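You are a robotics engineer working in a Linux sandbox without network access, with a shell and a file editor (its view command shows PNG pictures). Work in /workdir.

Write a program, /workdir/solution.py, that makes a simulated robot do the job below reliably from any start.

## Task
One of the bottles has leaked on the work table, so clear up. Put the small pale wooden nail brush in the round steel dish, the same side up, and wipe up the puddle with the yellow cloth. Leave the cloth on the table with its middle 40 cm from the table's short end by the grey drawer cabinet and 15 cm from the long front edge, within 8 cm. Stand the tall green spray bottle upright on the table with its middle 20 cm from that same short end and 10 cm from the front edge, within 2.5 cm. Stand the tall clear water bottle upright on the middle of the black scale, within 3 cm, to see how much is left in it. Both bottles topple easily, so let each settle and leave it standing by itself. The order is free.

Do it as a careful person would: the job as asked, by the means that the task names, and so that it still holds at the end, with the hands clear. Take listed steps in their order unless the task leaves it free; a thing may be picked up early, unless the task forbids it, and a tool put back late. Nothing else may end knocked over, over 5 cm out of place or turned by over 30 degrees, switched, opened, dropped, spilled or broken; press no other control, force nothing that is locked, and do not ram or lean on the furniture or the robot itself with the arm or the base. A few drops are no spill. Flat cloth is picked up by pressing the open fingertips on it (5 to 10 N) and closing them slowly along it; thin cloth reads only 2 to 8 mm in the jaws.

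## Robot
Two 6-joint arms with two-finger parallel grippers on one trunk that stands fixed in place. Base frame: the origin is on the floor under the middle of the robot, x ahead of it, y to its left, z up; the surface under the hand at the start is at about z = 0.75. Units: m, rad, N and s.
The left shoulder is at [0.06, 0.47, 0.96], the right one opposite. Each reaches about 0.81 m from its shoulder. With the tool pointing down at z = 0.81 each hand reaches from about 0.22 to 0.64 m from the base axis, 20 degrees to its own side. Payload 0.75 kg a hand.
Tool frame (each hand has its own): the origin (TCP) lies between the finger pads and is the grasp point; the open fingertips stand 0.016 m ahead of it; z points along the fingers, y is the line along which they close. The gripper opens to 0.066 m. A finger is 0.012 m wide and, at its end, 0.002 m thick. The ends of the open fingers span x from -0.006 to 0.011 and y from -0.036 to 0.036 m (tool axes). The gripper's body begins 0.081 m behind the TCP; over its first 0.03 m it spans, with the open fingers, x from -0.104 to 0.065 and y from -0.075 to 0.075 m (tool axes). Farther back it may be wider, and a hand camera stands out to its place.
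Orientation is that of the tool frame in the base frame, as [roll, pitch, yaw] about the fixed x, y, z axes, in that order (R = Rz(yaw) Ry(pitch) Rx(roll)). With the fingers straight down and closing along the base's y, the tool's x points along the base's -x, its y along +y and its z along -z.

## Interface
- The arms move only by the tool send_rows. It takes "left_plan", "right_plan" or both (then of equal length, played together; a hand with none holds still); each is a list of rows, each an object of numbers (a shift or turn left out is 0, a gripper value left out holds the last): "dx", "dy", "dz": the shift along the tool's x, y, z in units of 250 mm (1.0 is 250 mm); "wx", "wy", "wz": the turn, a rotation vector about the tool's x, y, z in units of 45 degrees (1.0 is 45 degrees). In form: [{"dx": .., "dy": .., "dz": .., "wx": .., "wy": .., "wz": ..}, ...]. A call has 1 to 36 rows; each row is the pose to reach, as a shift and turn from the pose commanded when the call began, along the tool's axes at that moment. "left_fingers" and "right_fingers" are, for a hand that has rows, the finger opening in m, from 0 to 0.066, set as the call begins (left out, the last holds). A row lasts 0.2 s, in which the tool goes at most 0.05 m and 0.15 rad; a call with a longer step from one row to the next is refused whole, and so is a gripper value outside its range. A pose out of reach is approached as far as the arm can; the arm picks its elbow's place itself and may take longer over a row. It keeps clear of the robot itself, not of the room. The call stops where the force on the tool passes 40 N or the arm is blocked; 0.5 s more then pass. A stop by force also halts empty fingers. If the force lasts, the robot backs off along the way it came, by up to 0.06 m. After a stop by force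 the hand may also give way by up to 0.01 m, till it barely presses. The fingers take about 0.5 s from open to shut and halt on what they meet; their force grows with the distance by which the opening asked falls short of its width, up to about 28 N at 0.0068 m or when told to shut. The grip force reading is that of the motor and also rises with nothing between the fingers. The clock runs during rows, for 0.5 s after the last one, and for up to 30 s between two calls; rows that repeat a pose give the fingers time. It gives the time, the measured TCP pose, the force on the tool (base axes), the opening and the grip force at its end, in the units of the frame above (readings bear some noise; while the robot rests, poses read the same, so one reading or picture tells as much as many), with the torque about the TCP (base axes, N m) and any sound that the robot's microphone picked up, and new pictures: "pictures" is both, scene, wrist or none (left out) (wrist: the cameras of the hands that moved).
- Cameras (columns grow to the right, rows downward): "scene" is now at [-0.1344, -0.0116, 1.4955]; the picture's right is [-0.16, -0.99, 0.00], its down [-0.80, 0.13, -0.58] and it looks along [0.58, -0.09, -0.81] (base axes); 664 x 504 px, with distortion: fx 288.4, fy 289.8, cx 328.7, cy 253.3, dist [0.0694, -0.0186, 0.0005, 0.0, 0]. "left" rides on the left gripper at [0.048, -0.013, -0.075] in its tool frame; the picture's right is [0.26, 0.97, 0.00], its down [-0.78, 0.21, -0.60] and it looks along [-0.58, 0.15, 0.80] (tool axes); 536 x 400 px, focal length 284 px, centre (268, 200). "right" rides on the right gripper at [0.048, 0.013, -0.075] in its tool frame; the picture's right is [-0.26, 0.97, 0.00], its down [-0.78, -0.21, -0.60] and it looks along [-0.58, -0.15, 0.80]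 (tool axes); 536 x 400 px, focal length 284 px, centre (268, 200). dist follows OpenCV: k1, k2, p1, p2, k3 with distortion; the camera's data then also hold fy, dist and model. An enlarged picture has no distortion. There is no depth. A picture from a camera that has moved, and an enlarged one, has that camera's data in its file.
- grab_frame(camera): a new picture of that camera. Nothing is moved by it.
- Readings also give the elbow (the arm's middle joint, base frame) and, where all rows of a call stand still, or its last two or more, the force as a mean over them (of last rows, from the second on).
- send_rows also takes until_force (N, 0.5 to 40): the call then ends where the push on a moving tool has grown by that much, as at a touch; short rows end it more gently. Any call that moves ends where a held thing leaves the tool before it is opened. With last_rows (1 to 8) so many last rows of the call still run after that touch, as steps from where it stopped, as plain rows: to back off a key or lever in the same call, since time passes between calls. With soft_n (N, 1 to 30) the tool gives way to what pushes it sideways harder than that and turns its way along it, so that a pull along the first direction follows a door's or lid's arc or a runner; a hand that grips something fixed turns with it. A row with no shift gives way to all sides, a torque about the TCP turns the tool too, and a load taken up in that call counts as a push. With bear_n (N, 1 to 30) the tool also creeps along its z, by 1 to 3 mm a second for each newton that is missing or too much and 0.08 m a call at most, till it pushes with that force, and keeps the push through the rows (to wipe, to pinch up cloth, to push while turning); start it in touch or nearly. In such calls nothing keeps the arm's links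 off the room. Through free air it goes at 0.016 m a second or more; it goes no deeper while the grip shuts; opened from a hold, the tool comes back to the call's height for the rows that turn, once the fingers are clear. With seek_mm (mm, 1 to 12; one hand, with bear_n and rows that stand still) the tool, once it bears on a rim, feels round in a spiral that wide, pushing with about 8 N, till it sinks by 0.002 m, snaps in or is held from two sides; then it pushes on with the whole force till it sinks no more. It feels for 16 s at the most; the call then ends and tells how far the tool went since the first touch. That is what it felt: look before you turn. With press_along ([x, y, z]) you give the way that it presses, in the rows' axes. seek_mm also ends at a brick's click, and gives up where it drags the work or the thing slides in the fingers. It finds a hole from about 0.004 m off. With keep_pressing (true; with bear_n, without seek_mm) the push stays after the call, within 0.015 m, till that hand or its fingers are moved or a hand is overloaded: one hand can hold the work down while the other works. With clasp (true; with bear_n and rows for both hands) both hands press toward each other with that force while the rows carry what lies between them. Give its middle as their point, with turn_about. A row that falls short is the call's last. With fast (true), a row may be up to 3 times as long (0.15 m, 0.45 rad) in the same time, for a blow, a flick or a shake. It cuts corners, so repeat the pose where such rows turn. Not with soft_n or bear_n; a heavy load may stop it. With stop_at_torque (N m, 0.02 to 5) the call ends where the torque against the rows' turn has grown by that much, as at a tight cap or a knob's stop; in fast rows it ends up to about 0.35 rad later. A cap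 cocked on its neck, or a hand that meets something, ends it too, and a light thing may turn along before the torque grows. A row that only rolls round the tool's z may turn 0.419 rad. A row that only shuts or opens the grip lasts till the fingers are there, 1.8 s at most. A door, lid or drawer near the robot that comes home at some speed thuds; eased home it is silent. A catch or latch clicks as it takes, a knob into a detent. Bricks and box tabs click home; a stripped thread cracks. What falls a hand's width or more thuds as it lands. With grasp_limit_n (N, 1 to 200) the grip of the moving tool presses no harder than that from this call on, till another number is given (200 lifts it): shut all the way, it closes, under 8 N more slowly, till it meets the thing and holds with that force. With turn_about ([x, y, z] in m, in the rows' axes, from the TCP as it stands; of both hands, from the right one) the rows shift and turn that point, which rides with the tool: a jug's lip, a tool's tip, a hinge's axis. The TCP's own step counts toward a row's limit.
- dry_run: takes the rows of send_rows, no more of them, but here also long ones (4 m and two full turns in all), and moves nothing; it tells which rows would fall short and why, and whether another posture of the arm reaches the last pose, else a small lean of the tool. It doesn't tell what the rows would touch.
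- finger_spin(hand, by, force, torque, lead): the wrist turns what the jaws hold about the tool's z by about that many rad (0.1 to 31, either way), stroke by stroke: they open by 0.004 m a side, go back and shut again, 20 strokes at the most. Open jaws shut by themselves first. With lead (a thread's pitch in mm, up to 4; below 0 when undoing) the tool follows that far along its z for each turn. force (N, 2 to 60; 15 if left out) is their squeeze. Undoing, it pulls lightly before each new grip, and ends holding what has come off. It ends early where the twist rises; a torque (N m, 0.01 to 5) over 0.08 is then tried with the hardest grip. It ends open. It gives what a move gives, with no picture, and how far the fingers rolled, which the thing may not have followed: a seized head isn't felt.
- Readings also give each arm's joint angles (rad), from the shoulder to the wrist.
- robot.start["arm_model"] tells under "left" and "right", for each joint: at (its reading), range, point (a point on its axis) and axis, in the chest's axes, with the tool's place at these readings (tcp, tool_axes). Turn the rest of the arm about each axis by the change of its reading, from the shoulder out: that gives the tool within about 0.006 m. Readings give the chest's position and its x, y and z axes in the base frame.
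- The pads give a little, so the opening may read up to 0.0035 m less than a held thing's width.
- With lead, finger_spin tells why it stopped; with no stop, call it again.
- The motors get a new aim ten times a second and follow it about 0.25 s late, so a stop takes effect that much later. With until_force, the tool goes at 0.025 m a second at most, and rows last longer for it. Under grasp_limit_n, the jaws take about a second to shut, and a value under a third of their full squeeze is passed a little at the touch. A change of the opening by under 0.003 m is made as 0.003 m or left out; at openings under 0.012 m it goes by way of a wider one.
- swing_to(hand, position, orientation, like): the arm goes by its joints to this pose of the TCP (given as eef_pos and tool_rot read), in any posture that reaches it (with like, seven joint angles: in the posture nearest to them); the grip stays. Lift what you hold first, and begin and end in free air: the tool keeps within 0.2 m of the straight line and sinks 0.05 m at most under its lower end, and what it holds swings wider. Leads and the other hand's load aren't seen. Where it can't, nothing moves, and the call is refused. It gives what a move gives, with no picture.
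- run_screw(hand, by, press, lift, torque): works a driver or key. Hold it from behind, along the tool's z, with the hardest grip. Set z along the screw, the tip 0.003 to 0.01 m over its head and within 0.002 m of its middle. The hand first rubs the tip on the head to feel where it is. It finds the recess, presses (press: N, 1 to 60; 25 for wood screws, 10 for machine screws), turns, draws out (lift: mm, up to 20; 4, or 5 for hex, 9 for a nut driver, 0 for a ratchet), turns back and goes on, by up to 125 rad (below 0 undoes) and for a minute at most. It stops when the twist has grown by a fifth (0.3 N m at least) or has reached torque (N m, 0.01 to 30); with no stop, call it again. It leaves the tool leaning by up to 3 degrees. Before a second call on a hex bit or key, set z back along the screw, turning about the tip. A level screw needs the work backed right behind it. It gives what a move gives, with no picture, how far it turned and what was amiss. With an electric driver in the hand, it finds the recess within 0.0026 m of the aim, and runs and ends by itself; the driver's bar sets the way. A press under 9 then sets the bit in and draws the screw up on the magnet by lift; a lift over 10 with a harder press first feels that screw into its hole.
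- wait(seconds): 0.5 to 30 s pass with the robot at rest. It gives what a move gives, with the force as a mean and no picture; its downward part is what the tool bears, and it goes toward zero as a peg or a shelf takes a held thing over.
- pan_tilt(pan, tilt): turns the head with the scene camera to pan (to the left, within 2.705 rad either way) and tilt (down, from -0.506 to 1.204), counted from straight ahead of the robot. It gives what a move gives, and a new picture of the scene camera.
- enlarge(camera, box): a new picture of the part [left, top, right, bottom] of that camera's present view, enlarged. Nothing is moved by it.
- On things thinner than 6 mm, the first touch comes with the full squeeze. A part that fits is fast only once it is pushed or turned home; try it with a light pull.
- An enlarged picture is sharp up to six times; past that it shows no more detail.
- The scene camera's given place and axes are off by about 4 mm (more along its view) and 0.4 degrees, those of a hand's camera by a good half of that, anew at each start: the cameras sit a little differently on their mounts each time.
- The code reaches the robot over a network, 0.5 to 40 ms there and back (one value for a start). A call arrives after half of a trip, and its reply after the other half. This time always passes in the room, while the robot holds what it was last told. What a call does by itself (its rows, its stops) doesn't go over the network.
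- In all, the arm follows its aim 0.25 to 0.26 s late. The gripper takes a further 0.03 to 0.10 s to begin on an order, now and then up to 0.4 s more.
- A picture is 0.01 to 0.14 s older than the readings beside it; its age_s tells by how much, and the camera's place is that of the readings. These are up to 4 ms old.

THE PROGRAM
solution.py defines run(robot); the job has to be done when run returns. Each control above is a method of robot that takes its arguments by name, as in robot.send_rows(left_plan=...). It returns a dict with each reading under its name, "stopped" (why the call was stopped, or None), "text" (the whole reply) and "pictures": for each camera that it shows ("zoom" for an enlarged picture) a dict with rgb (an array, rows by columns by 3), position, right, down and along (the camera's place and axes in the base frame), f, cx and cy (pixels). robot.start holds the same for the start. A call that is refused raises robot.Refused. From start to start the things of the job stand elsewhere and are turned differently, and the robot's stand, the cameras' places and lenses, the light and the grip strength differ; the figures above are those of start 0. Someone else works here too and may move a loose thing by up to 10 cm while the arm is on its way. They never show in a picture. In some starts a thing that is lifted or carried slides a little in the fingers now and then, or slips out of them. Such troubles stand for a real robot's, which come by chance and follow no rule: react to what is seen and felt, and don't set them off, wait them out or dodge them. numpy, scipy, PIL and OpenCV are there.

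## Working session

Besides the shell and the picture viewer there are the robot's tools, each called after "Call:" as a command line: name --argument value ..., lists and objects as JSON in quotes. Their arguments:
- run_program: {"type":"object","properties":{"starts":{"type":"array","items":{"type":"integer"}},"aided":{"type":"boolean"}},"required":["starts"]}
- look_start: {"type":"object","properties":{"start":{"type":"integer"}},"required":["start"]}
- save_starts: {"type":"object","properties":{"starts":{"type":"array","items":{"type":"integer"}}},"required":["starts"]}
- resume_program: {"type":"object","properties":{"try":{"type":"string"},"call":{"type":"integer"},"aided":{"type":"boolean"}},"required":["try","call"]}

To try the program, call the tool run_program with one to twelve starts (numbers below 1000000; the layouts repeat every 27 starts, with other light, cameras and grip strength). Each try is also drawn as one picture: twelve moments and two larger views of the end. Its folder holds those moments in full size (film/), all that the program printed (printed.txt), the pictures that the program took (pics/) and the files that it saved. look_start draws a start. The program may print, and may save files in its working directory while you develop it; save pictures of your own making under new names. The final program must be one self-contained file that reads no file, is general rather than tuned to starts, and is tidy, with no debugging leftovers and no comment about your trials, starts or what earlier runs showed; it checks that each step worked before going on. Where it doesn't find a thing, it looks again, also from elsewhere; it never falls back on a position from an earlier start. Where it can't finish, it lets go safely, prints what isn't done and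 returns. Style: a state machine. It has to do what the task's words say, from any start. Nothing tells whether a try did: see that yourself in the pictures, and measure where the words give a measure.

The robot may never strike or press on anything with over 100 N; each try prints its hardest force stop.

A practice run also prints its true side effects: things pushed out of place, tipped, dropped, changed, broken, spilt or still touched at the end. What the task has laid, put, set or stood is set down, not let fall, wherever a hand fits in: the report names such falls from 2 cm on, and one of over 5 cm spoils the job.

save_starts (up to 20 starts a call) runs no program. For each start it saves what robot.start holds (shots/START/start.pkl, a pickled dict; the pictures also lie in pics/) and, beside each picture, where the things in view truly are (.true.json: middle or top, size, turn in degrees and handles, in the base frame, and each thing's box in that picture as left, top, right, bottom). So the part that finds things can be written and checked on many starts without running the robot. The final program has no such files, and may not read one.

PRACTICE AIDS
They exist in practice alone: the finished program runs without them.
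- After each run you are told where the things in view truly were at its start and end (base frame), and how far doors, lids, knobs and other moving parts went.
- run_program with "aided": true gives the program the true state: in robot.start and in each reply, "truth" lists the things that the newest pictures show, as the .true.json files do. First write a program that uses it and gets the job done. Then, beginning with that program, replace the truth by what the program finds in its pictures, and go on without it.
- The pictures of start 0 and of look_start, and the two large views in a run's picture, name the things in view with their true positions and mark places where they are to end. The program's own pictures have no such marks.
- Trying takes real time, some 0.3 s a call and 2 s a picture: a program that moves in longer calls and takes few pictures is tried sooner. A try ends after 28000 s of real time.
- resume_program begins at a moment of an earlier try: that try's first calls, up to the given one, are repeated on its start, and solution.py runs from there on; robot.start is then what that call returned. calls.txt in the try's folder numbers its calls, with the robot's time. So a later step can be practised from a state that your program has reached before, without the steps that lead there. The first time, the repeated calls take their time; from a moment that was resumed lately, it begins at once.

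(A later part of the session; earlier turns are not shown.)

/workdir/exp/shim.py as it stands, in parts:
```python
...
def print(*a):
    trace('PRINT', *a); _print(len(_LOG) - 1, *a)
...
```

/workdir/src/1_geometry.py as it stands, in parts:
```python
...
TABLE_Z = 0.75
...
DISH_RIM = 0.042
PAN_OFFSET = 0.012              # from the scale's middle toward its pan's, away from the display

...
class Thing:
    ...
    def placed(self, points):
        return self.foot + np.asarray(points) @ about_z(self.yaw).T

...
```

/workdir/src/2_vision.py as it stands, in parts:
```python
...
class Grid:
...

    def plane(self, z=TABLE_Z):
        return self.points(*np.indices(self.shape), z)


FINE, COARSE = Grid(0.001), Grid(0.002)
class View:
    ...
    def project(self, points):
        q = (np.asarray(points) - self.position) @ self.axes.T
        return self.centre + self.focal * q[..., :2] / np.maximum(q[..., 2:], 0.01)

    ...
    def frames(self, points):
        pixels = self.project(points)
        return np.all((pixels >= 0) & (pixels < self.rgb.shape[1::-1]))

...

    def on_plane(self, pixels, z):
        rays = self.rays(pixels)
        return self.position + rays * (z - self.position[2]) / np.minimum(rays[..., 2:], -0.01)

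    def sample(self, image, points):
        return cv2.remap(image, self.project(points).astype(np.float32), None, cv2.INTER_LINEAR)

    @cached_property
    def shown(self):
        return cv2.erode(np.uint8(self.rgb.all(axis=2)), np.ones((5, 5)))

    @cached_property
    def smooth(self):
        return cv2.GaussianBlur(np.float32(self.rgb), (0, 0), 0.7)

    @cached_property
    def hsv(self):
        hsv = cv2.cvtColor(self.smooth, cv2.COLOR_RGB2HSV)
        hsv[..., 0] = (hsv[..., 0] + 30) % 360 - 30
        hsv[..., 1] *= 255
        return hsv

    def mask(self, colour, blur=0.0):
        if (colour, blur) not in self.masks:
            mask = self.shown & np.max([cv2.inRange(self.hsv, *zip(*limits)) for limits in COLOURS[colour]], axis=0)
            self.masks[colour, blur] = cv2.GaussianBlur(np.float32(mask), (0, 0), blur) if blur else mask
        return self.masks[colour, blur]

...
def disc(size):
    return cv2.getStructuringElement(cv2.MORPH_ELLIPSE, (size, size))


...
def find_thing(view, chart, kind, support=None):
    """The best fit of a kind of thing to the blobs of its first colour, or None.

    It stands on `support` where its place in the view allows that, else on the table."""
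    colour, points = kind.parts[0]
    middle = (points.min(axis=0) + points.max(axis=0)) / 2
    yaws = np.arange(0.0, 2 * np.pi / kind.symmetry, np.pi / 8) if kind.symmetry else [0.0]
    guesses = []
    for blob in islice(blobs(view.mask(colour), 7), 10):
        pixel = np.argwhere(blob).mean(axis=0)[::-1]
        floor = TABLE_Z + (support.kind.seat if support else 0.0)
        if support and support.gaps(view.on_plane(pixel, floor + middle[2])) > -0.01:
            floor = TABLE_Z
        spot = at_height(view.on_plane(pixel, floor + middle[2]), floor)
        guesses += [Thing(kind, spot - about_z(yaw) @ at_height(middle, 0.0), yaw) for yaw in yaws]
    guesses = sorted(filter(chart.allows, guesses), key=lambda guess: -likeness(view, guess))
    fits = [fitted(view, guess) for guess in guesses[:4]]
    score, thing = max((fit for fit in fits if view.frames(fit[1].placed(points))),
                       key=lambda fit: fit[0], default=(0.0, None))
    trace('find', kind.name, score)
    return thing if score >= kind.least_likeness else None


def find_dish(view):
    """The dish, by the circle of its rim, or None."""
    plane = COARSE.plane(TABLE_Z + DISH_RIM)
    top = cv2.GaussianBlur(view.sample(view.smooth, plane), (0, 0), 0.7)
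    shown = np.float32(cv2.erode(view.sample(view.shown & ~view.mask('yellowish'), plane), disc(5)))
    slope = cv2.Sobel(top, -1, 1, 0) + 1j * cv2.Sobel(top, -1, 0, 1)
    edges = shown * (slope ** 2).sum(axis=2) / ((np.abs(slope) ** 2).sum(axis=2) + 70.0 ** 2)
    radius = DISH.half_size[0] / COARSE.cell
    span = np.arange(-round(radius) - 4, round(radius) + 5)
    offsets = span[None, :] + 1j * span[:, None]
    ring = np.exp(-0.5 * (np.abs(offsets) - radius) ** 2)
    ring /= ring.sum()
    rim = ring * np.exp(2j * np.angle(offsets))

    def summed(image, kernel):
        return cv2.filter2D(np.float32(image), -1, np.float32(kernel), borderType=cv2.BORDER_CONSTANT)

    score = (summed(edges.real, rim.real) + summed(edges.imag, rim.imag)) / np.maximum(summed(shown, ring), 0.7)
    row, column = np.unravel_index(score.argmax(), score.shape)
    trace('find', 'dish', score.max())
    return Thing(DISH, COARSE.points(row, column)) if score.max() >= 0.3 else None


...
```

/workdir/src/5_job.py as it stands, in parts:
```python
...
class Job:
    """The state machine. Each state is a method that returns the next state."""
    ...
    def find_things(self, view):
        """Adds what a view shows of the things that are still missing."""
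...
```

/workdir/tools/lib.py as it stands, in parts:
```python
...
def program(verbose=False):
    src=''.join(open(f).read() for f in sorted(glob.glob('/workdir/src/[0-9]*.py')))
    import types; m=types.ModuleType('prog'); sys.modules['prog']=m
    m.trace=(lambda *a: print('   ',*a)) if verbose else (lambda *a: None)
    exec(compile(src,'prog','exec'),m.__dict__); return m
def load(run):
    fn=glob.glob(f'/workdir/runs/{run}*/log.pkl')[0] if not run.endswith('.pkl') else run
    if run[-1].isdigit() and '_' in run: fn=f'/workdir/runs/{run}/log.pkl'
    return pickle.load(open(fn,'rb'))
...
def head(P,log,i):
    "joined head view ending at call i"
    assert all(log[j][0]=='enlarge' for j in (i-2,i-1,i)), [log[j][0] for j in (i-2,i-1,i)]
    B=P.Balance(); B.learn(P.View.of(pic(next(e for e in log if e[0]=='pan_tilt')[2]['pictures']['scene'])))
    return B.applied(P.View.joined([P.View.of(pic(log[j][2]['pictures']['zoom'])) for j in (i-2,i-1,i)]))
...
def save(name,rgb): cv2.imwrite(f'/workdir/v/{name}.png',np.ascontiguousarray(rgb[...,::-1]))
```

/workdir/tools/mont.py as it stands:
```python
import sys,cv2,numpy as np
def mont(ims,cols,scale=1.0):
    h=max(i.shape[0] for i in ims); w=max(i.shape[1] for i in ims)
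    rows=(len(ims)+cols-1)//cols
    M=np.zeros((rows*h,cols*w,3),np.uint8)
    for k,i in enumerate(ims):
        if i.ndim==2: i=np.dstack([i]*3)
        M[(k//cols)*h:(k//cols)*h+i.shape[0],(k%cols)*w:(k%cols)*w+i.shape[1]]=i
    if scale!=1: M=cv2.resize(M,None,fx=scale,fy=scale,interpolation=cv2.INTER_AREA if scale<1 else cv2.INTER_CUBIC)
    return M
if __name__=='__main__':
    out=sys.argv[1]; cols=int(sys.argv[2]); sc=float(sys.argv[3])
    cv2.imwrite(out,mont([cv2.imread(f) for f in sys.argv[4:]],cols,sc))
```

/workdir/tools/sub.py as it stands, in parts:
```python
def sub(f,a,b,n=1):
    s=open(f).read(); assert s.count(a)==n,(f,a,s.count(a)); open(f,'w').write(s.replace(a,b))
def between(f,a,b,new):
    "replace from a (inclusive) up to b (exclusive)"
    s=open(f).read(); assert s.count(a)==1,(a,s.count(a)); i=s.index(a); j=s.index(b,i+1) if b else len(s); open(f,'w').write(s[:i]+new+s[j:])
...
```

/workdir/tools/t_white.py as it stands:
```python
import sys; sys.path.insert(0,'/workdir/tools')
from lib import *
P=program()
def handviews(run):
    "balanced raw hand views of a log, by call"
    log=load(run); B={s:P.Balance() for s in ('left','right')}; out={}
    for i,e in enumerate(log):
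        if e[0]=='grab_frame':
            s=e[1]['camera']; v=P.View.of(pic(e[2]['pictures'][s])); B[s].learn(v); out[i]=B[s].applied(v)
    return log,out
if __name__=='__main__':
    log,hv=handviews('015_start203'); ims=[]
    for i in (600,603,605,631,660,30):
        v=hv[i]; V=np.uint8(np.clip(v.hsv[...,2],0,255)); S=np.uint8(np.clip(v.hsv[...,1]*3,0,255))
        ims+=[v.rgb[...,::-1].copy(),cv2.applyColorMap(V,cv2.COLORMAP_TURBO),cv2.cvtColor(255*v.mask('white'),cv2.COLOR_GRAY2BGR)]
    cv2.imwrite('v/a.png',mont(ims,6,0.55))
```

```bash
cd /workdir && cat src/5_job.py && cat tools/build.py
```

```text
# ----------------------------------------------------------------------------------------- job

SPRAY_PLACE, CLOTH_PLACE = (0.20, 0.10), (0.40, 0.15)       # from the short end, from the front edge
# where the hands look from for what the head does not see: side, x, y, heading, lean
LOOKOUTS = (('left', 0.42, 0.14, 1.57, 0.0), ('left', 0.36, 0.26, -3.0, 0.35),
            ('left', 0.42, 0.36, -0.2, 0.0), ('left', 0.30, 0.12, -0.3, 0.0),
            ('right', 0.30, -0.22, 0.3, 0.0), ('left', 0.25, 0.40, -1.2, 0.0))
MOST_TRIES = 7                  # for each thing
MOST_WIPES = 6


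class Job:
    """The state machine. Each state is a method that returns the next state."""

    def __init__(self, robot):
        self.link = Link(robot)
        self.arms = {side: Arm(self.link, side) for side in ('left', 'right')}
        self.head = None
        self.chart = None           # the head camera's view at the last survey
        self.table = None
        self.things = {}            # by kind, as last seen
        self.cloth = None           # the points of the table under the cloth
        self.puddle = None          # the points of the puddle as first seen
        self.wet = None             # the points that are still to be wiped
        self.move = None            # the move under way
        self.holding = False
        self.grip_view = None       # the hand's view just after the fingers closed
        self.way_back = []          # the poses that lead a held thing back to where it can stand
        self.let_slip = set()       # the kinds that were not set down at the end of their last move
        self.tries = Counter()

    def run(self):
        state = self.survey
        while state:
            trace('state', state.__name__)
            try:
                state = state()
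            except Trouble as trouble:
                print(f'{state.__name__}: {trouble}')
                self.tries['trouble'] += 1
                state = self.recover if self.tries['trouble'] < 25 else self.finish()

    # what is known

    def others(self, kind):
        return [thing for thing in self.things.values() if thing.kind is not kind]

    def goal_of(self, kind):
        """Where the foot of a thing belongs, or None if that place has not been seen."""
        if kind is WATER and SCALE in self.things:
            scale = self.things[SCALE]
            away = direction(scale.yaw) * np.sign(np.cos(scale.yaw))
            return scale.foot + PAN_OFFSET * away + SCALE.seat * UP
        if kind is BRUSH and DISH in self.things:
            return self.things[DISH].foot + DISH.seat * UP
        if kind in (SPRAY, CLOTH) and self.table:
            return self.table.spot(*(SPRAY_PLACE if kind is SPRAY else CLOTH_PLACE))
        return None

    def is_in_place(self, kind):
        goal = self.goal_of(kind)
        if kind is CLOTH:
            return goal is not None and self.cloth is not None and apart(self.cloth.mean(axis=0), goal) < 0.05
        tolerance = {WATER: 0.015, SPRAY: 0.015, BRUSH: 0.03}[kind]
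        return goal is not None and kind in self.things and apart(self.things[kind].foot, goal) < tolerance

    def is_dry(self):
        return self.wet is not None and not len(self.wet)

    def undone(self):
        misplaced = [f'the {kind.name} is not in its place' for kind in (BRUSH, SPRAY, WATER, CLOTH)
                     if not self.is_in_place(kind)]
        return misplaced + ([] if self.is_dry() else ['the puddle is not wiped up'])

    def views(self):
        """The head camera's view, then for as long as more are asked for, the hands' views."""
        yield self.chart
        lookouts = [(self.arms[side], Pose.of_tool([x, y, TRAVEL_Z], heading, lean))
                    for side, x, y, heading, lean in LOOKOUTS]
        if self.move and self.table:
            lookouts.insert(0, (self.move.arm, way_down(self.move.arm, self.move.release)[0]))
        for arm, pose in lookouts:
            self.make_room_for(arm)
            arm.travel(pose)
            view, located = arm.look(self.chart)
            if located:
                yield view

    def make_room_for(self, arm):
        for other in self.arms.values():
            if other is not arm:
                other.park()

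    def find_things(self, view):
        """Adds what a view shows of the things that are still missing."""
        def find(kind, finder):
            thing = self.things.get(kind) or finder()
            if thing and chart.allows(thing):
                self.things[kind] = thing

        chart = self.chart
        find(SCALE, lambda: find_thing(view.without([find_thing(view, chart, WATER)]), chart, SCALE))
        find(WATER, lambda: find_thing(view, chart, WATER, self.things.get(SCALE)))
        find(SPRAY, lambda: find_thing(view, chart, SPRAY))
        rest = view.without([self.things.get(WATER), self.things.get(SPRAY)])
        find(DISH, lambda: find_dish(rest))
        find(BRUSH, lambda: find_thing(rest, chart, BRUSH, self.things.get(DISH)))
        if self.cloth is None:
            self.cloth = find_cloth(rest)
        if self.puddle is None:
            spots = find_liquid(view.without(self.things.values()))
            if spots and len(spots[0]) * FINE.cell ** 2 > 0.0008:
                self.puddle = self.wet = spots[0]

    def find_table(self, view):
        """The short end from the head camera's view; the front edge, which the deck can hide from
        the head, from a hand's."""
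        end = find_edge(self.chart, np.array([0.42, 0.22, TABLE_Z]), np.pi / 2, 0.36)
        if end is None or view is self.chart:
            return
        inward = end[1] - np.pi / 2
        front = find_edge(view, at_height([0.42, view.position[1] + 0.05 * np.sign(view.axes[2, 1])], TABLE_Z),
                          inward + np.pi, 0.16)
        if front:
            self.table = Table(end[0] + ((front[0] - end[0]) @ direction(inward)) * direction(inward), inward)
            trace('table', self.table)

    def check_unmoved(self, held=None):
        """Looks with the head and the hand, and returns the hand's view.

        The dish mirrors what passes over it, so it is judged by its rim alone."""
        (near, located), now, dish = self.move.arm.look(self.chart), self.head.look(), self.things.get(DISH)
        rims = [find_dish(view) for view in ([now, near] if located else [now]) if dish]
        if (uncovered(self.chart.without([held, dish]), now)
                or any(0.015 < apart(rim.foot, dish.foot) < 0.13 for rim in rims if rim)):
            raise Trouble('something on the table has been moved')
        return near

    # states: looking and deciding

    def survey(self):
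        for arm in self.arms.values():
            arm.rise()
        for arm in self.arms.values():
            arm.park()
        self.head = self.head or Head(self.link)
        self.chart = self.head.look()
        remembered, self.things, self.cloth = self.things, {}, None
        for view in self.views():
            self.find_things(view)
            if not self.table:
                self.find_table(view)
            if len(self.things) == 5 and self.table and self.cloth is not None and self.puddle is not None:
                break
        self.things = remembered | self.things
        trace('things', {t.kind.name: (t.foot, np.degrees(t.yaw)) for t in self.things.values()})
        return self.choose

    def choose(self):
        waiting = [kind for kind in (WATER, BRUSH, SPRAY)
                   if kind in self.things and self.goal_of(kind) is not None and self.tries[kind] < MOST_TRIES
                   and (kind in self.let_slip or not self.is_in_place(kind))]
        for kind in waiting:
            self.move = self.plan_direct(kind) or self.plan_detour(kind)
            if self.move:
                self.tries[self.move.thing.kind] += 1
                return self.approach
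        cloth_left = not self.is_in_place(CLOTH) or (not self.is_dry() and self.tries['wipe'] < MOST_WIPES)
        if cloth_left and self.cloth is not None and self.table and self.tries[CLOTH] < MOST_TRIES:
            goal = self.goal_of(CLOTH)
            strokes = self.strokes(self.puddle) if self.puddle is not None else [goal]
            self.move = plan_wipe(self.arms.values(), self.cloth, strokes[::4], goal, self.others(CLOTH))
            if self.move:
                self.tries[CLOTH] += 1
                return self.pinch
        self.tries['last look'] += 1
        return self.survey if self.undone() and self.tries['last look'] < 3 else self.finish

    def plan_direct(self, kind):
        return plan_move(self.arms.values(), self.things[kind], self.goal_of(kind), self.others(kind))

    def plan_detour(self, kind):
        """A move after which a thing can be taken to its goal: of another thing to its own goal, or
        else of the thing itself or one in its way to a free spot."""
        if not self.table or self.is_in_place(kind):
            return None
        goal = self.goal_of(kind)
        movers = [mover for mover in dict.fromkeys((kind, SPRAY, BRUSH, WATER))
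                  if mover in self.things and self.tries[mover] < MOST_TRIES]

        def best_of(mover, spots):
            found = []
            for spot, cost in spots:
                first = plan_move(self.arms.values(), self.things[mover], spot, self.others(mover))
                if first:
                    then = self.things | {mover: first.goal}
                    second = plan_move(self.arms.values(), then.pop(kind), goal, then.values())
                    found += [(cost + first.cost + second.cost, first)] if second else []
                if len(found) == 12:
                    break
            return min(found, key=lambda entry: entry[0])[1] if found else None

        def near_spots(mover):
            foot = self.things[mover].foot
            spots = [(spot, cost + 2 * apart(spot, foot) + apart(spot, goal if mover is kind else foot))
                     for spot, cost in free_spots(self.chart, self.table, self.wet) if 0.04 < apart(spot, foot) < 0.3]
            return sorted(spots, key=lambda entry: entry[1])[:80]

        choices = [(mover, [(self.goal_of(mover), 0.0)]) for mover in movers
                   if mover is not kind and self.goal_of(mover) is not None and not self.is_in_place(mover)]
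        choices += [(mover, near_spots(mover)) for mover in movers]
        return next(filter(None, (best_of(*choice) for choice in choices)), None)

    # states: moving a bottle or the brush

    def arrive(self):
        """Brings the hand down to where it looks at the thing, unless something has been moved."""
        arm = self.move.arm
        trace('move', self.move.thing.kind.name, arm.side, self.move.grasp.p, self.move.grasp.heading,
              np.arccos(-self.move.grasp.R[2, 2]), self.move.release.p, self.move.release.heading, len(self.move.route), self.move.cost)
        self.make_room_for(arm)
        high, looking, _, _ = way_down(arm, self.move.grasp)
        arm.travel(high, fingers=self.move.thing.kind.opening)
        self.check_unmoved()
        arm.move(looking)

    def refit(self):
        """Finds the thing in the hand's view and shifts the grasp with it; returns by how much."""
        move = self.move
        score, thing = fitted(move.arm.look(self.chart)[0], move.thing)
        shift = apart(thing.foot, move.thing.foot)
        trace('refit', score, (thing.foot - move.thing.foot) * 1e3, np.degrees(thing.yaw - move.thing.yaw))
        if score < 0.4 or shift > 0.015 or abs(thing.yaw - move.thing.yaw) > 0.35:
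            raise Trouble(f'the {thing.kind.name} is no longer where it was')
        self.move = replace(move, thing=thing, grasp=Pose(thing.placed(thing.kind.grip),
                                                          about_z(thing.yaw - move.thing.yaw) @ move.grasp.R))
        return shift

    def approach(self):
        """Closes in on the thing till two looks in a row agree, and puts the fingers round it."""
        arm, kind = self.move.arm, self.move.thing.kind
        self.arrive()
        self.refit()
        for _ in range(5):
            arm.settle_at(way_down(arm, self.move.grasp)[2], 0.004)
            if self.refit() < 0.003:
                arm.settle_at(self.move.grasp)
                return self.grasp
        raise Trouble(f'the {kind.name} does not stand still')

    def grasp(self):
        arm, thing = self.move.arm, self.move.thing
        score, seen = fitted(arm.look(self.chart)[0], thing)
        trace('last', score, (seen.foot - thing.foot) * 1e3, np.degrees(seen.yaw - thing.yaw))
        if score < 0.25 or apart(seen.foot, thing.foot) > 0.025:
            raise Trouble(f'the {thing.kind.name} is not between the fingers')
        del self.things[thing.kind]
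        arm.grip(0.0, 1.6, min(thing.kind.squeeze, 15.0))
        arm.grip(0.0, 0.4, thing.kind.squeeze)
        self.check_grip()
        self.holding, self.way_back = True, []
        self.grip_view = arm.look(self.chart)[0]
        self.let_slip.add(thing.kind)
        return self.carry

    def has_grip(self):
        arm, kind = self.move.arm, self.move.thing.kind
        return arm.gap > 0.0008 if kind is CLOTH else abs(arm.gap - kind.grip_width) < 0.006

    def check_grip(self):
        if not self.has_grip():
            raise Trouble(f'the {self.move.thing.kind.name} is not in the fingers')

    def carry(self):
        """Takes the thing along just over the table, in short stretches with a look after each."""
        arm, move, slid = self.move.arm, self.move, 0.0
        clutter = find_clutter(self.chart.without([move.thing, *self.things.values()]))
        stops = stretches(move, clutter, self.things.values())
        for pose, over_bare_table in stops:
            for _ in range(1 if pose is stops[-1][0] else 4):
                arm.glide(pose.raised(slid))
                self.check_grip()
                if arm.pose.p[2] > pose.p[2] + slid - 0.004:
                    break
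            if apart(arm.pose.p, pose.p) > 0.02:
                raise Trouble(f'the {arm.side} hand does not get along its way')
            self.way_back.insert(0, pose.raised(slid))
            slid = slide(self.grip_view, self.check_unmoved(move.thing), move.thing)
            if slid > 0.006 and over_bare_table:
                self.way_back = []
                raise Trouble(f'the {move.thing.kind.name} has slid in the fingers')
        self.move = replace(move, release=move.release.raised(slid))
        return self.set_down

    def set_down(self):
        arm, release = self.move.arm, self.move.release
        arm.glide(release.raised(0.008))
        self.check_grip()
        arm.touch_down(3, self.move.thing.kind)
        self.check_grip()
        trace('down', (arm.pose.p - release.p) * 1e3)
        if arm.pose.p[2] > release.p[2] + 0.018:
            raise Trouble(f'something is in the way under the {self.move.thing.kind.name}')
        self.let_slip.discard(self.move.thing.kind)
        self.let_go()
        return self.survey

    def let_go(self):
        """Loosens the fingers, lets the thing settle between them, and withdraws along them."""
        arm, kind = self.move.arm, self.move.thing.kind
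        self.holding = False
        arm.grip(min(max(kind.grip_width + 0.01, arm.gap), kind.opening), 1.2)
        arm.grip(kind.opening, 1.0)
        high, looking, short, _ = way_down(arm, arm.pose)
        arm.move(short, pace=SLOW)
        arm.move(looking, high)

    # states: the cloth

    def strokes(self, wet):
        """A spiral out from the middle of the wet points, kept off the deck and the table's edge."""
        middle = wet.mean(axis=0)
        size = np.clip(np.percentile(apart(wet, middle), 95), 0.02, 0.05)
        angles = np.arange(0.0, 5 * np.pi, 0.25)
        spiral = middle + np.array([min(angle / (3 * np.pi), 1.0) * size * direction(angle) for angle in angles])
        spiral += np.maximum(0.035 - self.table.from_front(spiral), 0.0)[:, None] * direction(self.table.inward)
        spiral[:, 0] = np.maximum(spiral[:, 0], DECK_FRONT + 0.03)
        return spiral

    def pinch(self):
        arm, grasp = self.move.arm, self.move.grasp
        self.arrive()
        arm.settle_at(grasp.raised(0.012), 0.004)
        view = arm.look(self.chart)[0]
        bare = view.sample(view.mask('reddish'), at_height(grasp.p, TABLE_Z) + rings((0.0, 0.012, 0.012))[None])
        trace('under', bare.mean())
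        if bare.mean() > 0.3:
            raise Trouble('the cloth is no longer where it was')
        arm.touch_down(6, CLOTH)
        arm.press([arm.pose] * 10, 6, fingers=0.0, grasp_limit_n=20)
        arm.grip(0.0, 0.4)
        self.check_grip()
        self.holding, self.way_back = True, []
        arm.move(arm.pose.raised(0.05), self.move.route[0], pace=SLOW)
        self.check_grip()
        arm.move(*self.move.route[1:], pace=SLOW)
        return self.lay_down if self.wet is None or self.is_dry() else self.wipe

    def lower_cloth(self, point):
        arm, axes = self.move.arm, self.move.release.R
        arm.move(Pose(at_height(point, self.move.route[-1].p[2]), axes), pace=SLOW)
        self.check_grip()
        arm.look(self.chart)
        arm.settle_at(Pose(at_height(point, PINCH_Z + 0.015), axes), 0.006)

    def wipe(self):
        """Lays the cloth on the liquid to soak, then rubs it round."""
        arm, strokes = self.move.arm, self.strokes(self.wet)
        self.tries['wipe'] += 1
        self.lower_cloth(strokes[0])
        arm.touch_down(5, CLOTH)
        for part in np.array_split(strokes, 3):
            pose = arm.pose
            path = [Pose(at_height(point, pose.p[2]), self.move.release.R) for point in part]
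            arm.press(in_steps([pose, *path], 0.014, 0.1), 5)
            self.check_grip()
        return self.inspect

    def inspect(self):
        """Holds the cloth aside and looks for what is left of the puddle."""
        arm, middle = self.move.arm, self.puddle.mean(axis=0)
        lifted = Pose(at_height(arm.pose.p, self.move.route[-1].p[2]), self.move.release.R)
        aside = Pose(at_height(middle + 0.16 * direction(self.table.inward), lifted.p[2]), lifted.R)
        arm.move(lifted, arm.drawn_in(aside), pace=SLOW)
        self.check_grip()
        spots = [spot for spot in find_liquid(self.head.look().without(self.things.values()))
                 if apart(spot.mean(axis=0), middle) < 0.11]
        self.wet = np.vstack([np.zeros((0, 3))] + spots)
        trace('wet', [(len(s), s.mean(axis=0)) for s in spots])
        return self.wipe if spots and self.tries['wipe'] < MOST_WIPES else self.lay_down

    def lay_down(self):
        arm = self.move.arm
        self.lower_cloth(self.move.goal.foot)
        arm.touch_down(3, CLOTH)
        self.let_go()
        return self.survey

    # states: after trouble, and the end

    def recover(self):
        """Sets down what is still held, frees the fingers and leaves the things at rest."""
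        if not self.move:
            return self.survey
        arm = self.move.arm
        if self.holding and self.has_grip():
            while self.way_back:
                arm.glide(self.way_back.pop(0))
                self.check_grip()
            arm.touch_down(3, self.move.thing.kind)
        if self.holding or arm.pose.p[2] < TRAVEL_Z - 0.02:
            self.let_go()
        return self.survey

    def finish(self):
        if self.holding:
            with suppress(Trouble):
                self.recover()
        for arm in self.arms.values():
            with suppress(Trouble):
                arm.park()
        undone = self.undone()
        print('Not done: ' + '; '.join(undone) + '.' if undone else 'The job is done.')


def run(robot):
    Job(robot).run()
import sys,glob,ast
src=''.join(open(f).read() for f in sorted(glob.glob('/workdir/src/[0-9]*.py')))
if 'final' in sys.argv:
    lines=src.split('\n'); drop=set()
    for n in ast.walk(ast.parse(src)):
        if isinstance(n,ast.Expr) and isinstance(n.value,ast.Call) and getattr(n.value.func,'id','')=='trace': drop|=set(range(n.lineno-1,n.end_lineno))
    src='\n'.join(l for i,l in enumerate(lines) if i not in drop)
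else:
    src+=open('/workdir/exp/shim.py').read()+''.join(open(f).read() for f in sys.argv[1:])
compile(src,'solution.py','exec'); open('/workdir/solution.py','w').write(src); print(len(src.split('\n')),'lines')
```

```bash
cd /workdir && cat tools/sub.py && cat tools/t_false.py && cat tools/t_find.py && cat tools/lib.py && ls
```

```text
def sub(f,a,b,n=1):
    s=open(f).read(); assert s.count(a)==n,(f,a,s.count(a)); open(f,'w').write(s.replace(a,b))
def between(f,a,b,new):
    "replace from a (inclusive) up to b (exclusive)"
    s=open(f).read(); assert s.count(a)==1,(a,s.count(a)); i=s.index(a); j=s.index(b,i+1) if b else len(s); open(f,'w').write(s[:i]+new+s[j:])
G,V,A,PL,J=['/workdir/src/'+x for x in ('1_geometry.py','2_vision.py','3_arm.py','4_plan.py','5_job.py')]
# scores of true and false finds of brush and dish, in head views and located hand views
import sys,os; sys.path.insert(0,'/workdir/tools')
from t_white import *
np.set_printoptions(precision=2,suppress=True,linewidth=200)
def cases(run):
    log,hv=handviews(run); lines=[l.replace('[',' ').replace(']',' ').split() for l in open(f'runs/{run}/trace.txt')]
    hs=heads(log); surveys=[s for s in [next((h for h in hs if h>int(l[0])),None) for l in lines if l[1:3]==['state','survey']] if s]
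    out=[]; S={}; P.trace=lambda *a: S.__setitem__(a[1],a[2]) if a[0]=='find' else None
    st={}; cur=None
    for l in lines:
        if l[1]=='state': cur=l[2]
        if l[1]=='look' and l[3]=='True': st[int(l[0])]=cur
    object.__setattr__(P.BRUSH,'least_likeness',0.0); chart=None
    for i in sorted(set(hs)|set(st)):
        if i in surveys: v=chart=head(P,log,i); cam='survey'
        elif i in hs: v=head(P,log,i); cam='head'
        else: v=P.locate_camera(hv[i],chart); cam='hand '+st[i]
        if v is None: continue
        T=truth(log,i); c=lambda n:np.array(T[n].get('centre',T[n].get('top')))
        if 'dish' not in T or 'soot brush' not in T: continue
        if cam in('survey','hand survey'):
            b=P.Thing(P.BRUSH,P.at_height(c('soot brush'),T['soot brush']['foot_top_z'][0]),np.radians(T['soot brush']['yaw'])); d=P.Thing(P.DISH,P.at_height(c('dish'),.75))
            t=P.find_thing(v.without([b,d]),chart,P.BRUSH,d); out.append((run,i,cam,'false brush',S['brush'],0))
            t=P.find_thing(v,chart,P.BRUSH,d)
            if t and P.apart(t.foot,b.foot)<0.04: out.append((run,i,cam,'brush',S['brush'],P.apart(t.foot,b.foot)*1e3))
        t=P.find_dish(v)
        if i==surveys[0]: off=t.foot-c('dish')
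        if t: out.append((run,i,cam[:4],'dish',S['dish'],P.apart(t.foot-off,c('dish'))*1e3))
    return out
if __name__=='__main__':
    from multiprocessing import Pool
    runs=sorted(r for r in os.listdir('runs') if (r[:3] in sys.argv[1:] or r in sys.argv[1:]) and r!='014_start23')
    with Pool(2,maxtasksperchild=1) as p: C=sum(p.map(cases,runs,1),[])
    pickle.dump(C,open('/tmp/false.pkl','wb')); R={}
    for c in C:
        R.setdefault(c[2:4]+(c[3]=='dish' and c[5]>12,),[]).append(c[4:])
        if c[3]=='dish' and c[5]>12 and c[4]>0.38: print(c[:4],'%.2f %.0f'%c[4:])
    for k in sorted(R):
        x=np.array(R[k]); print(k,len(x),'score',np.percentile(x[:,0],[0,10,50,90,100]),'err',np.percentile(x[:,1],[50,90,100]))
    print(np.sort([c[4] for c in C if c[3]=='brush'])[:30])
# all surveys of the logs: scores and errors of what the head finds
import sys,glob,re; sys.path.insert(0,'/workdir/tools')
from lib import *
P=program(); np.set_printoptions(precision=0,suppress=True,linewidth=200)
class R: Refused=Exception
NAMES={P.WATER:'water bottle',P.SPRAY:'surface cleaner',P.BRUSH:'soot brush',P.DISH:'dish',P.SCALE:'kitchen scale'}
S={}
def tr(*a):
    if a[0]=='find': S[a[1]]=a[2]
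P.trace=tr
for fn in sorted(f for a in sys.argv[1:] for f in glob.glob(f'/workdir/runs/{a}*/log.pkl')):
    log=load(fn); name=fn.split('/')[-2]; R.start=log[0][2]
    idx=[int(l.split()[0]) for l in open(fn[:-7]+'trace.txt') if ' state survey' in l]; hs=heads(log)
    idx=[next(h for h in hs if h>i) for i in idx if i<hs[-1]]
    for h in (idx[0],idx[len(idx)//2],idx[-1]):
        J=P.Job(R); J.chart=head(P,log,h); J.find_things(J.chart); T=truth(log,h); s=''
        off=np.mean([J.things[k].foot[:2]-np.array(T[NAMES[k]].get('centre',T[NAMES[k]].get('top')))[:2] for k in (P.SCALE,) if k in J.things and NAMES[k] in T] or [[0,0]],axis=0)
        for k,n in NAMES.items():
            t=J.things.get(k); e=np.linalg.norm(t.foot[:2]-off-np.array(T[n].get('centre',T[n].get('top')))[:2])*1e3 if t and n in T else -1
            s+=' %s %.2f %s'%(k.name[:2],S[k.name],'--' if not t else '%2.0f'%e)
        print(name[:3],name[9:],h,s,'cl',0 if J.cloth is None else len(J.cloth)*4//100,'pud',0 if J.puddle is None else len(J.puddle)//100,flush=True)
import sys,glob,pickle,numpy as np,cv2
sys.path.insert(0,'/workdir/tools')
from mont import mont
def program(verbose=False):
    src=''.join(open(f).read() for f in sorted(glob.glob('/workdir/src/[0-9]*.py')))
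    import types; m=types.ModuleType('prog'); sys.modules['prog']=m
    m.trace=(lambda *a: print('   ',*a)) if verbose else (lambda *a: None)
    exec(compile(src,'prog','exec'),m.__dict__); return m
def load(run):
    fn=glob.glob(f'/workdir/runs/{run}*/log.pkl')[0] if not run.endswith('.pkl') else run
    if run[-1].isdigit() and '_' in run: fn=f'/workdir/runs/{run}/log.pkl'
    return pickle.load(open(fn,'rb'))
def pic(p):
    if 'rgb' not in p: p['rgb']=cv2.imdecode(p['jpg'],1)
    return p
def head(P,log,i):
    "joined head view ending at call i"
    assert all(log[j][0]=='enlarge' for j in (i-2,i-1,i)), [log[j][0] for j in (i-2,i-1,i)]
    B=P.Balance(); B.learn(P.View.of(pic(next(e for e in log if e[0]=='pan_tilt')[2]['pictures']['scene'])))
    return B.applied(P.View.joined([P.View.of(pic(log[j][2]['pictures']['zoom'])) for j in (i-2,i-1,i)]))
def heads(log):
    out=[];n=0
    for i,e in enumerate(log):
        n=n+1 if e[0]=='enlarge' else 0
        if n and n%3==0: out.append(i)
    return out
def truth(log,i):
    T={}
    for n,k,o in log[:i+1]:
        tr=o.get('truth')
        for t in (tr['things'] if isinstance(tr,dict) else tr or []): T[t['name']]=t
    return T
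def save(name,rgb): cv2.imwrite(f'/workdir/v/{name}.png',np.ascontiguousarray(rgb[...,::-1]))
exp
pics
runs
shots
solution.py
src
start0
tools
v
```

```bash
cd /workdir && python - <<'E'
import sys; sys.path.insert(0,'tools')
from sub import *
between(V,"    @cached_property\n    def tabletop(self):","    @cached_property\n    def grain",'''    @cached_property
    def tabletop(self):
        """The hull of the wood, as a mask on the coarse grid."""
        wood = cv2.morphologyEx(self.sample(self.mask('wood'), COARSE.plane()), cv2.MORPH_OPEN, disc(9))
        return cv2.fillConvexPoly(wood, cv2.convexHull(cv2.findNonZero(wood)), 1) if wood.any() else wood

    def allows(self, thing):
        """Whether a thing can be there: on the table, and not where this view shows bare wood."""
        middle = thing.placed(thing.kind.parts[0][1]).mean(axis=0)
        return (self.tabletop[COARSE.index(thing.foot)] > 0
                and self.sample(self.mask('wood', 1.5), middle[None, None]).item() < 0.9)

''')
sub(V,'''    def plane(self, z=TABLE_Z):''','''    def index(self, point):
        cells = np.rint((np.array([self.FAR, self.LEFT]) - point[:2]) / self.cell).astype(int)
        return tuple(np.clip(cells, 0, np.subtract(self.shape, 1)))

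    def plane(self, z=TABLE_Z):''')
sub(V,'def find_dish(view):\n    """The dish, by the circle of its rim, or None."""','def find_dish(view, chart, least):\n    """The dish, if the circle of its rim shows at least so clearly (0 to 1); else None."""')
sub(V,"    row, column = np.unravel_index(score.argmax(), score.shape)\n","    score *= chart.tabletop > 0\n    row, column = np.unravel_index(score.argmax(), score.shape)\n")
sub(V,"score.max() >= 0.3 else None","score.max() >= least else None")
sub(V,'''    score, thing = max((fit for fit in fits if view.frames(fit[1].placed(points))),
                       key=lambda fit: fit[0], default=(0.0, None))''','''    fits = [(score, thing) for score, thing in fits if view.frames(thing.placed(points)) and chart.allows(thing)]
    score, thing = max(fits, key=lambda fit: fit[0], default=(0.0, None))''')
sub(J,"            if thing and chart.allows(thing):\n","            if thing:\n")
sub(J,"find_dish(rest))","find_dish(rest, chart, 0.42 if view is chart else 0.55))")
sub(J,"rims = [find_dish(view) for view","rims = [find_dish(view, self.chart, 0.5) for view")
sub(G,"PAN_OFFSET = 0.012 ","PAN_OFFSET = 0.016 ")
sub('tools/t_false.py',"P.find_dish(v)","P.find_dish(v,chart,0.0)")
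E
time python tools/t_find.py 020 019 2>&1 | tail -50
```

```text
019 203 6  wa 0.86  3 sp 0.78  3 br 0.91  1 di 0.60  8 sc 0.91  0 cl 307 pud 37
019 203 286  wa 0.80  3 sp 0.71  4 br 0.92  6 di 0.61  6 sc 0.87  0 cl 305 pud 39
019 203 376  wa 0.80  3 sp 0.71  4 br 0.90  5 di 0.62  6 sc 0.87  0 cl 69 pud 0
019 30 6  wa 0.83  3 sp 0.78  3 br 0.90  3 di 0.66  5 sc 0.90  0 cl 314 pud 38
019 30 165  wa 0.83  1 sp 0.80  2 br 0.95  6 di 0.66  5 sc 0.89  0 cl 315 pud 38
019 30 355  wa 0.83  1 sp 0.72  3 br 0.95  8 di 0.66  5 sc 0.86  0 cl 106 pud 0
019 310 7  wa 0.81  3 sp 0.78  1 br 0.92  5 di 0.68  6 sc 0.92  0 cl 313 pud 38
019 310 221  wa 0.81  4 sp 0.67  9 br 0.90  5 di 0.41 -- sc 0.89  0 cl 313 pud 40
019 310 406  wa 0.81  4 sp 0.68  9 br 0.65 -- di 0.45  6 sc 0.89  0 cl 54 pud 0
019 312 8  wa 0.85  4 sp 0.79  3 br 0.91  7 di 0.59  9 sc 0.91  0 cl 320 pud 39
019 312 209  wa 0.85  3 sp 0.79  2 br 0.94 13 di 0.62  9 sc 0.89  0 cl 319 pud 41
019 312 372  wa 0.84  3 sp 0.73  7 br 0.94 13 di 0.67  9 sc 0.89  0 cl 72 pud 0
019 313 6  wa 0.84  3 sp 0.80  3 br 0.91  4 di 0.74  8 sc 0.91  0 cl 310 pud 37
019 313 221  wa 0.84  3 sp 0.80  3 br 0.95  4 di 0.75  8 sc 0.89  0 cl 309 pud 45
019 313 422  wa 0.83  2 sp 0.74  6 br 0.58 -- di 0.63  8 sc 0.85  0 cl 68 pud 0
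019 319 7  wa 0.85  1 sp 0.77  1 br 0.94  3 di 0.61  3 sc 0.93  0 cl 195 pud 32
019 319 159  wa 0.86  0 sp 0.77  1 br 0.95  4 di 0.65  3 sc 0.88  0 cl 195 pud 34
019 319 269  wa 0.85  0 sp 0.70  1 br 0.95  4 di 0.68  3 sc 0.88  0 cl 112 pud 0
019 322 7  wa 0.84  3 sp 0.79  3 br 0.93 10 di 0.58 15 sc 0.91  0 cl 317 pud 38
019 322 115  wa 0.84  3 sp 0.79  3 br 0.93  9 di 0.59 15 sc 0.91  0 cl 317 pud 38
019 322 376  wa 0.84  3 sp 0.74  8 br 0.93 16 di 0.65 15 sc 0.91  0 cl 73 pud 0
019 358 6  wa 0.84  3 sp 0.77  6 br 0.92  5 di 0.60 11 sc 0.91  0 cl 305 pud 39
019 358 158  wa 0.84  3 sp 0.76  6 br 0.96  5 di 0.61 11 sc 0.86  0 cl 306 pud 39
019 358 280  wa 0.84  3 sp 0.72  6 br 0.95  5 di 0.62 11 sc 0.86  0 cl 83 pud 0
020 310 7  wa 0.81  3 sp 0.78  2 br 0.92  4 di 0.67  6 sc 0.92  0 cl 313 pud 38
020 310 267  wa 0.80  5 sp 0.68  9 br 0.68 -- di 0.37 -- sc 0.89  0 cl 310 pud 40
020 310 314  wa 0.81  5 sp 0.67  9 br 0.63 -- di 0.45  6 sc 0.89  0 cl 76 pud 0
020 322 7  wa 0.84  3 sp 0.79  3 br 0.93 10 di 0.59 15 sc 0.91  0 cl 316 pud 38
020 322 204  wa 0.83  2 sp 0.75  6 br 0.93 17 di 0.62 15 sc 0.86  0 cl 212 pud 46
020 322 324  wa 0.83  2 sp 0.75  9 br 0.93 16 di 0.64 15 sc 0.86  0 cl 107 pud 0
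020 323 7  wa 0.75  3 sp 0.75  1 br 0.86  7 di 0.66  7 sc 0.92  0 cl 300 pud 38
020 323 173  wa 0.80  2 sp 0.74  1 br 0.97 11 di 0.66  7 sc 0.88  0 cl 301 pud 38
020 323 326  wa 0.79  2 sp 0.66  6 br 0.68 -- di 0.61  7 sc 0.88  0 cl 127 pud 0
020 343 6  wa 0.87  2 sp 0.76  2 br 0.91  5 di 0.69  6 sc 0.93  0 cl 313 pud 33
020 343 240  wa 0.87  0 sp 0.68  2 br 0.54 -- di 0.72  6 sc 0.88  0 cl 311 pud 32
020 343 289  wa 0.87  1 sp 0.69  1 br 0.55 -- di 0.71  6 sc 0.89  0 cl 113 pud 0
020 351 7  wa 0.86  2 sp 0.79  3 br 0.91  3 di 0.54  3 sc 0.91  0 cl 316 pud 40
020 351 219  wa 0.84  3 sp 0.74  2 br 0.94  6 di 0.57  2 sc 0.87  0 cl 310 pud 40
020 351 350  wa 0.83  2 sp 0.72  3 br 0.94  6 di 0.58  2 sc 0.87  0 cl 128 pud 0
020 353 7  wa 0.83  4 sp 0.78  2 br 0.91  8 di 0.59 14 sc 0.91  0 cl 325 pud 41
020 353 217  wa 0.75  6 sp 0.76  4 br 0.92 18 di 0.65 13 sc 0.88  0 cl 324 pud 44
020 353 344  wa 0.75  8 sp 0.69  8 br 0.94 20 di 0.67 14 sc 0.88  0 cl 87 pud 10
020 411 7  wa 0.76  3 sp 0.77  4 br 0.92  2 di 0.66  3 sc 0.91  0 cl 284 pud 38
020 411 153  wa 0.77  2 sp 0.75  4 br 0.97  2 di 0.69  3 sc 0.88  0 cl 283 pud 37
020 411 273  wa 0.78  2 sp 0.68  3 br 0.59 -- di 0.71  3 sc 0.88  0 cl 62 pud 0
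020 412 7  wa 0.85  0 sp 0.77  3 br 0.91  1 di 0.59  1 sc 0.91  0 cl 315 pud 40
020 412 242  wa 0.85  1 sp 0.76  2 br 0.95  4 di 0.61  2 sc 0.88  0 cl 316 pud 40
020 412 362  wa 0.85  1 sp 0.72  2 br 0.95  5 di 0.62  2 sc 0.88  0 cl 98 pud 0
real	0m52.203s
user	0m50.729s
sys	0m2.682s
```

```bash
cd /workdir && python - <<'E'
import sys; sys.path.insert(0,'tools')
from lib import *
P=program(); log=load('020_start353'); v=head(P,log,344); v0=head(P,log,7)
class R: Refused=Exception
R.start=log[0][2]
J=P.Job(R); J.chart=v; J.find_things(v)
print(J.puddle.mean(axis=0),len(J.puddle))
im=v.rgb.copy()
for p in v.project(J.puddle[::15]).astype(int): im[p[1],p[0]]=(255,0,255)
save('a',np.vstack([v0.rgb[100:,200:1500],im[100:,200:1500]]))
E
grep -n "wet" runs/020_start353/trace.txt; cat runs/020_start353/printed.txt; ls runs/020_start353
```

```text
[0.80627447 0.34037812 0.75      ] 1042
637:331 wet []
344 The job is done.
calls.txt
film
film.png
log.pkl
pics
printed.txt
solution.py
trace.txt
```

View /workdir/v/a.png

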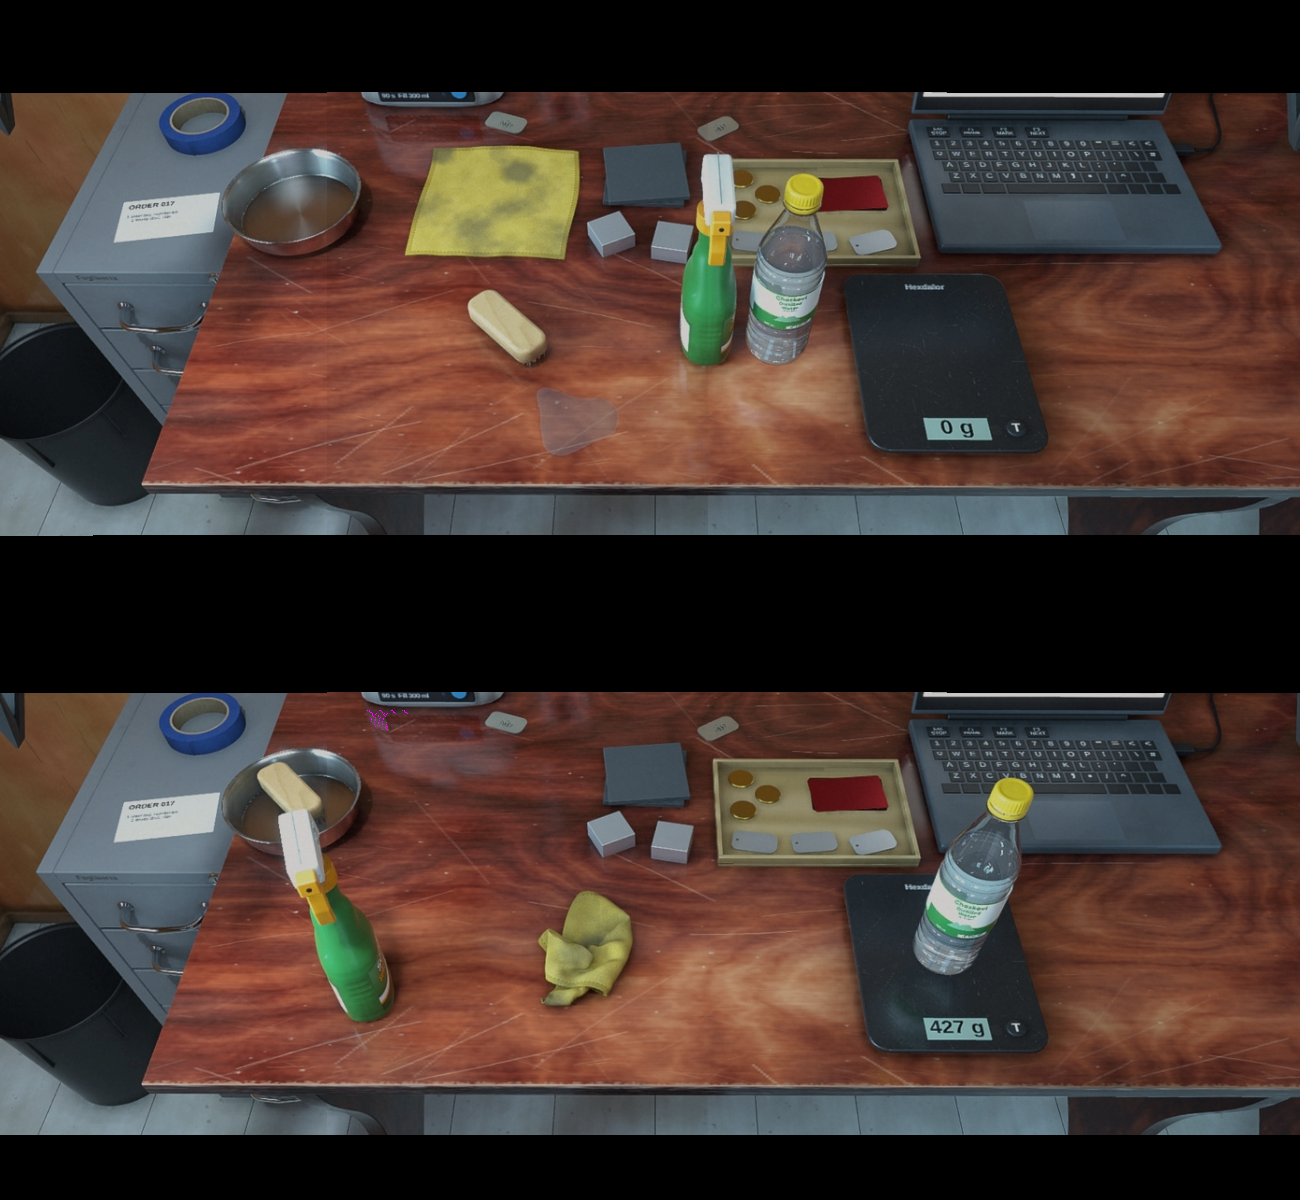

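```bash
cd /workdir && python - <<'E'
import sys; sys.path.insert(0,'tools')
from sub import *
sub(J,"FINE.cell ** 2 > 0.0008:","FINE.cell ** 2 > 0.0015:")
E
python tools/build.py && cat exp/shim.py && df -h /workdir | tail -1 && du -sh runs
```

```text
1471 lines


# ---- development shim
import pickle as _pickle, time as _time
_LOG, _TRACE, _T = [], [], {}
np.set_printoptions(precision=4, suppress=True, linewidth=250, legacy='1.25')
def trace(*a):
    open('trace.txt', 'a').write('%d %s\n' % (len(_LOG) - 1, ' '.join('%.3f' % x if isinstance(x, (float, np.floating)) else str(x) for x in a)))
def _packed(p):
    return {k: v for k, v in p.items() if k != 'rgb'} | {'jpg': cv2.imencode('.jpg', p['rgb'], [cv2.IMWRITE_JPEG_QUALITY, 95, cv2.IMWRITE_JPEG_SAMPLING_FACTOR, cv2.IMWRITE_JPEG_SAMPLING_FACTOR_444])[1]}
_call = Link.__call__
def _logged(self, control, **k):
    o = _call(self, control, **k)
    d = {a: b for a, b in o.items() if a != 'text'}
    d['pictures'] = {c: _packed(p) for c, p in o.get('pictures', {}).items()}
    _LOG.append((control, k, d))
    if o.get('stopped'): trace('STOPPED', o['stopped'])
    snd = [l for l in o.get('text', '').splitlines() if 'sound' in l.lower() or 'heard' in l.lower()]
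    if snd: trace('SOUND', snd)
    tr = o.get('truth')
    for t in (tr['things'] if isinstance(tr, dict) else tr or []):
        if t['name'] in ('soot brush', 'surface cleaner', 'water bottle', 'yellow wiping cloth', 'kitchen scale', 'dish'):
            c = np.array(t.get('centre', t.get('top')))
            if t['name'] not in _T or np.linalg.norm(c - _T[t['name']]) > 0.0025:
                _T[t['name']] = c; trace('TRUTH', t['name'], c, t.get('yaw'), t.get('tilt'), t.get('foot_top_z'))
    return o
Link.__call__ = _logged
_print = print
def print(*a):
    trace('PRINT', *a); _print(len(_LOG) - 1, *a)
def run(robot):
    _LOG.append(('start', {}, dict(robot.start))); t0 = _time.process_time()
    try:
        Job(robot).run()
    finally:
        import resource; trace('cpu', _time.process_time() - t0, 'rss MB', resource.getrusage(resource.RUSAGE_SELF).ru_maxrss // 1024)
        for e in _LOG:
            for p in e[2].get('pictures', {}).values():
                if 'rgb' in p: p['jpg'] = cv2.imencode('.jpg', p.pop('rgb'), [cv2.IMWRITE_JPEG_QUALITY, 97, cv2.IMWRITE_JPEG_SAMPLING_FACTOR, cv2.IMWRITE_JPEG_SAMPLING_FACTOR_444])[1]
        _pickle.dump(_LOG, open('log.pkl', 'wb'))
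/dev/vda        252G  6.6G   75G   9% /
4.4G	runs
```

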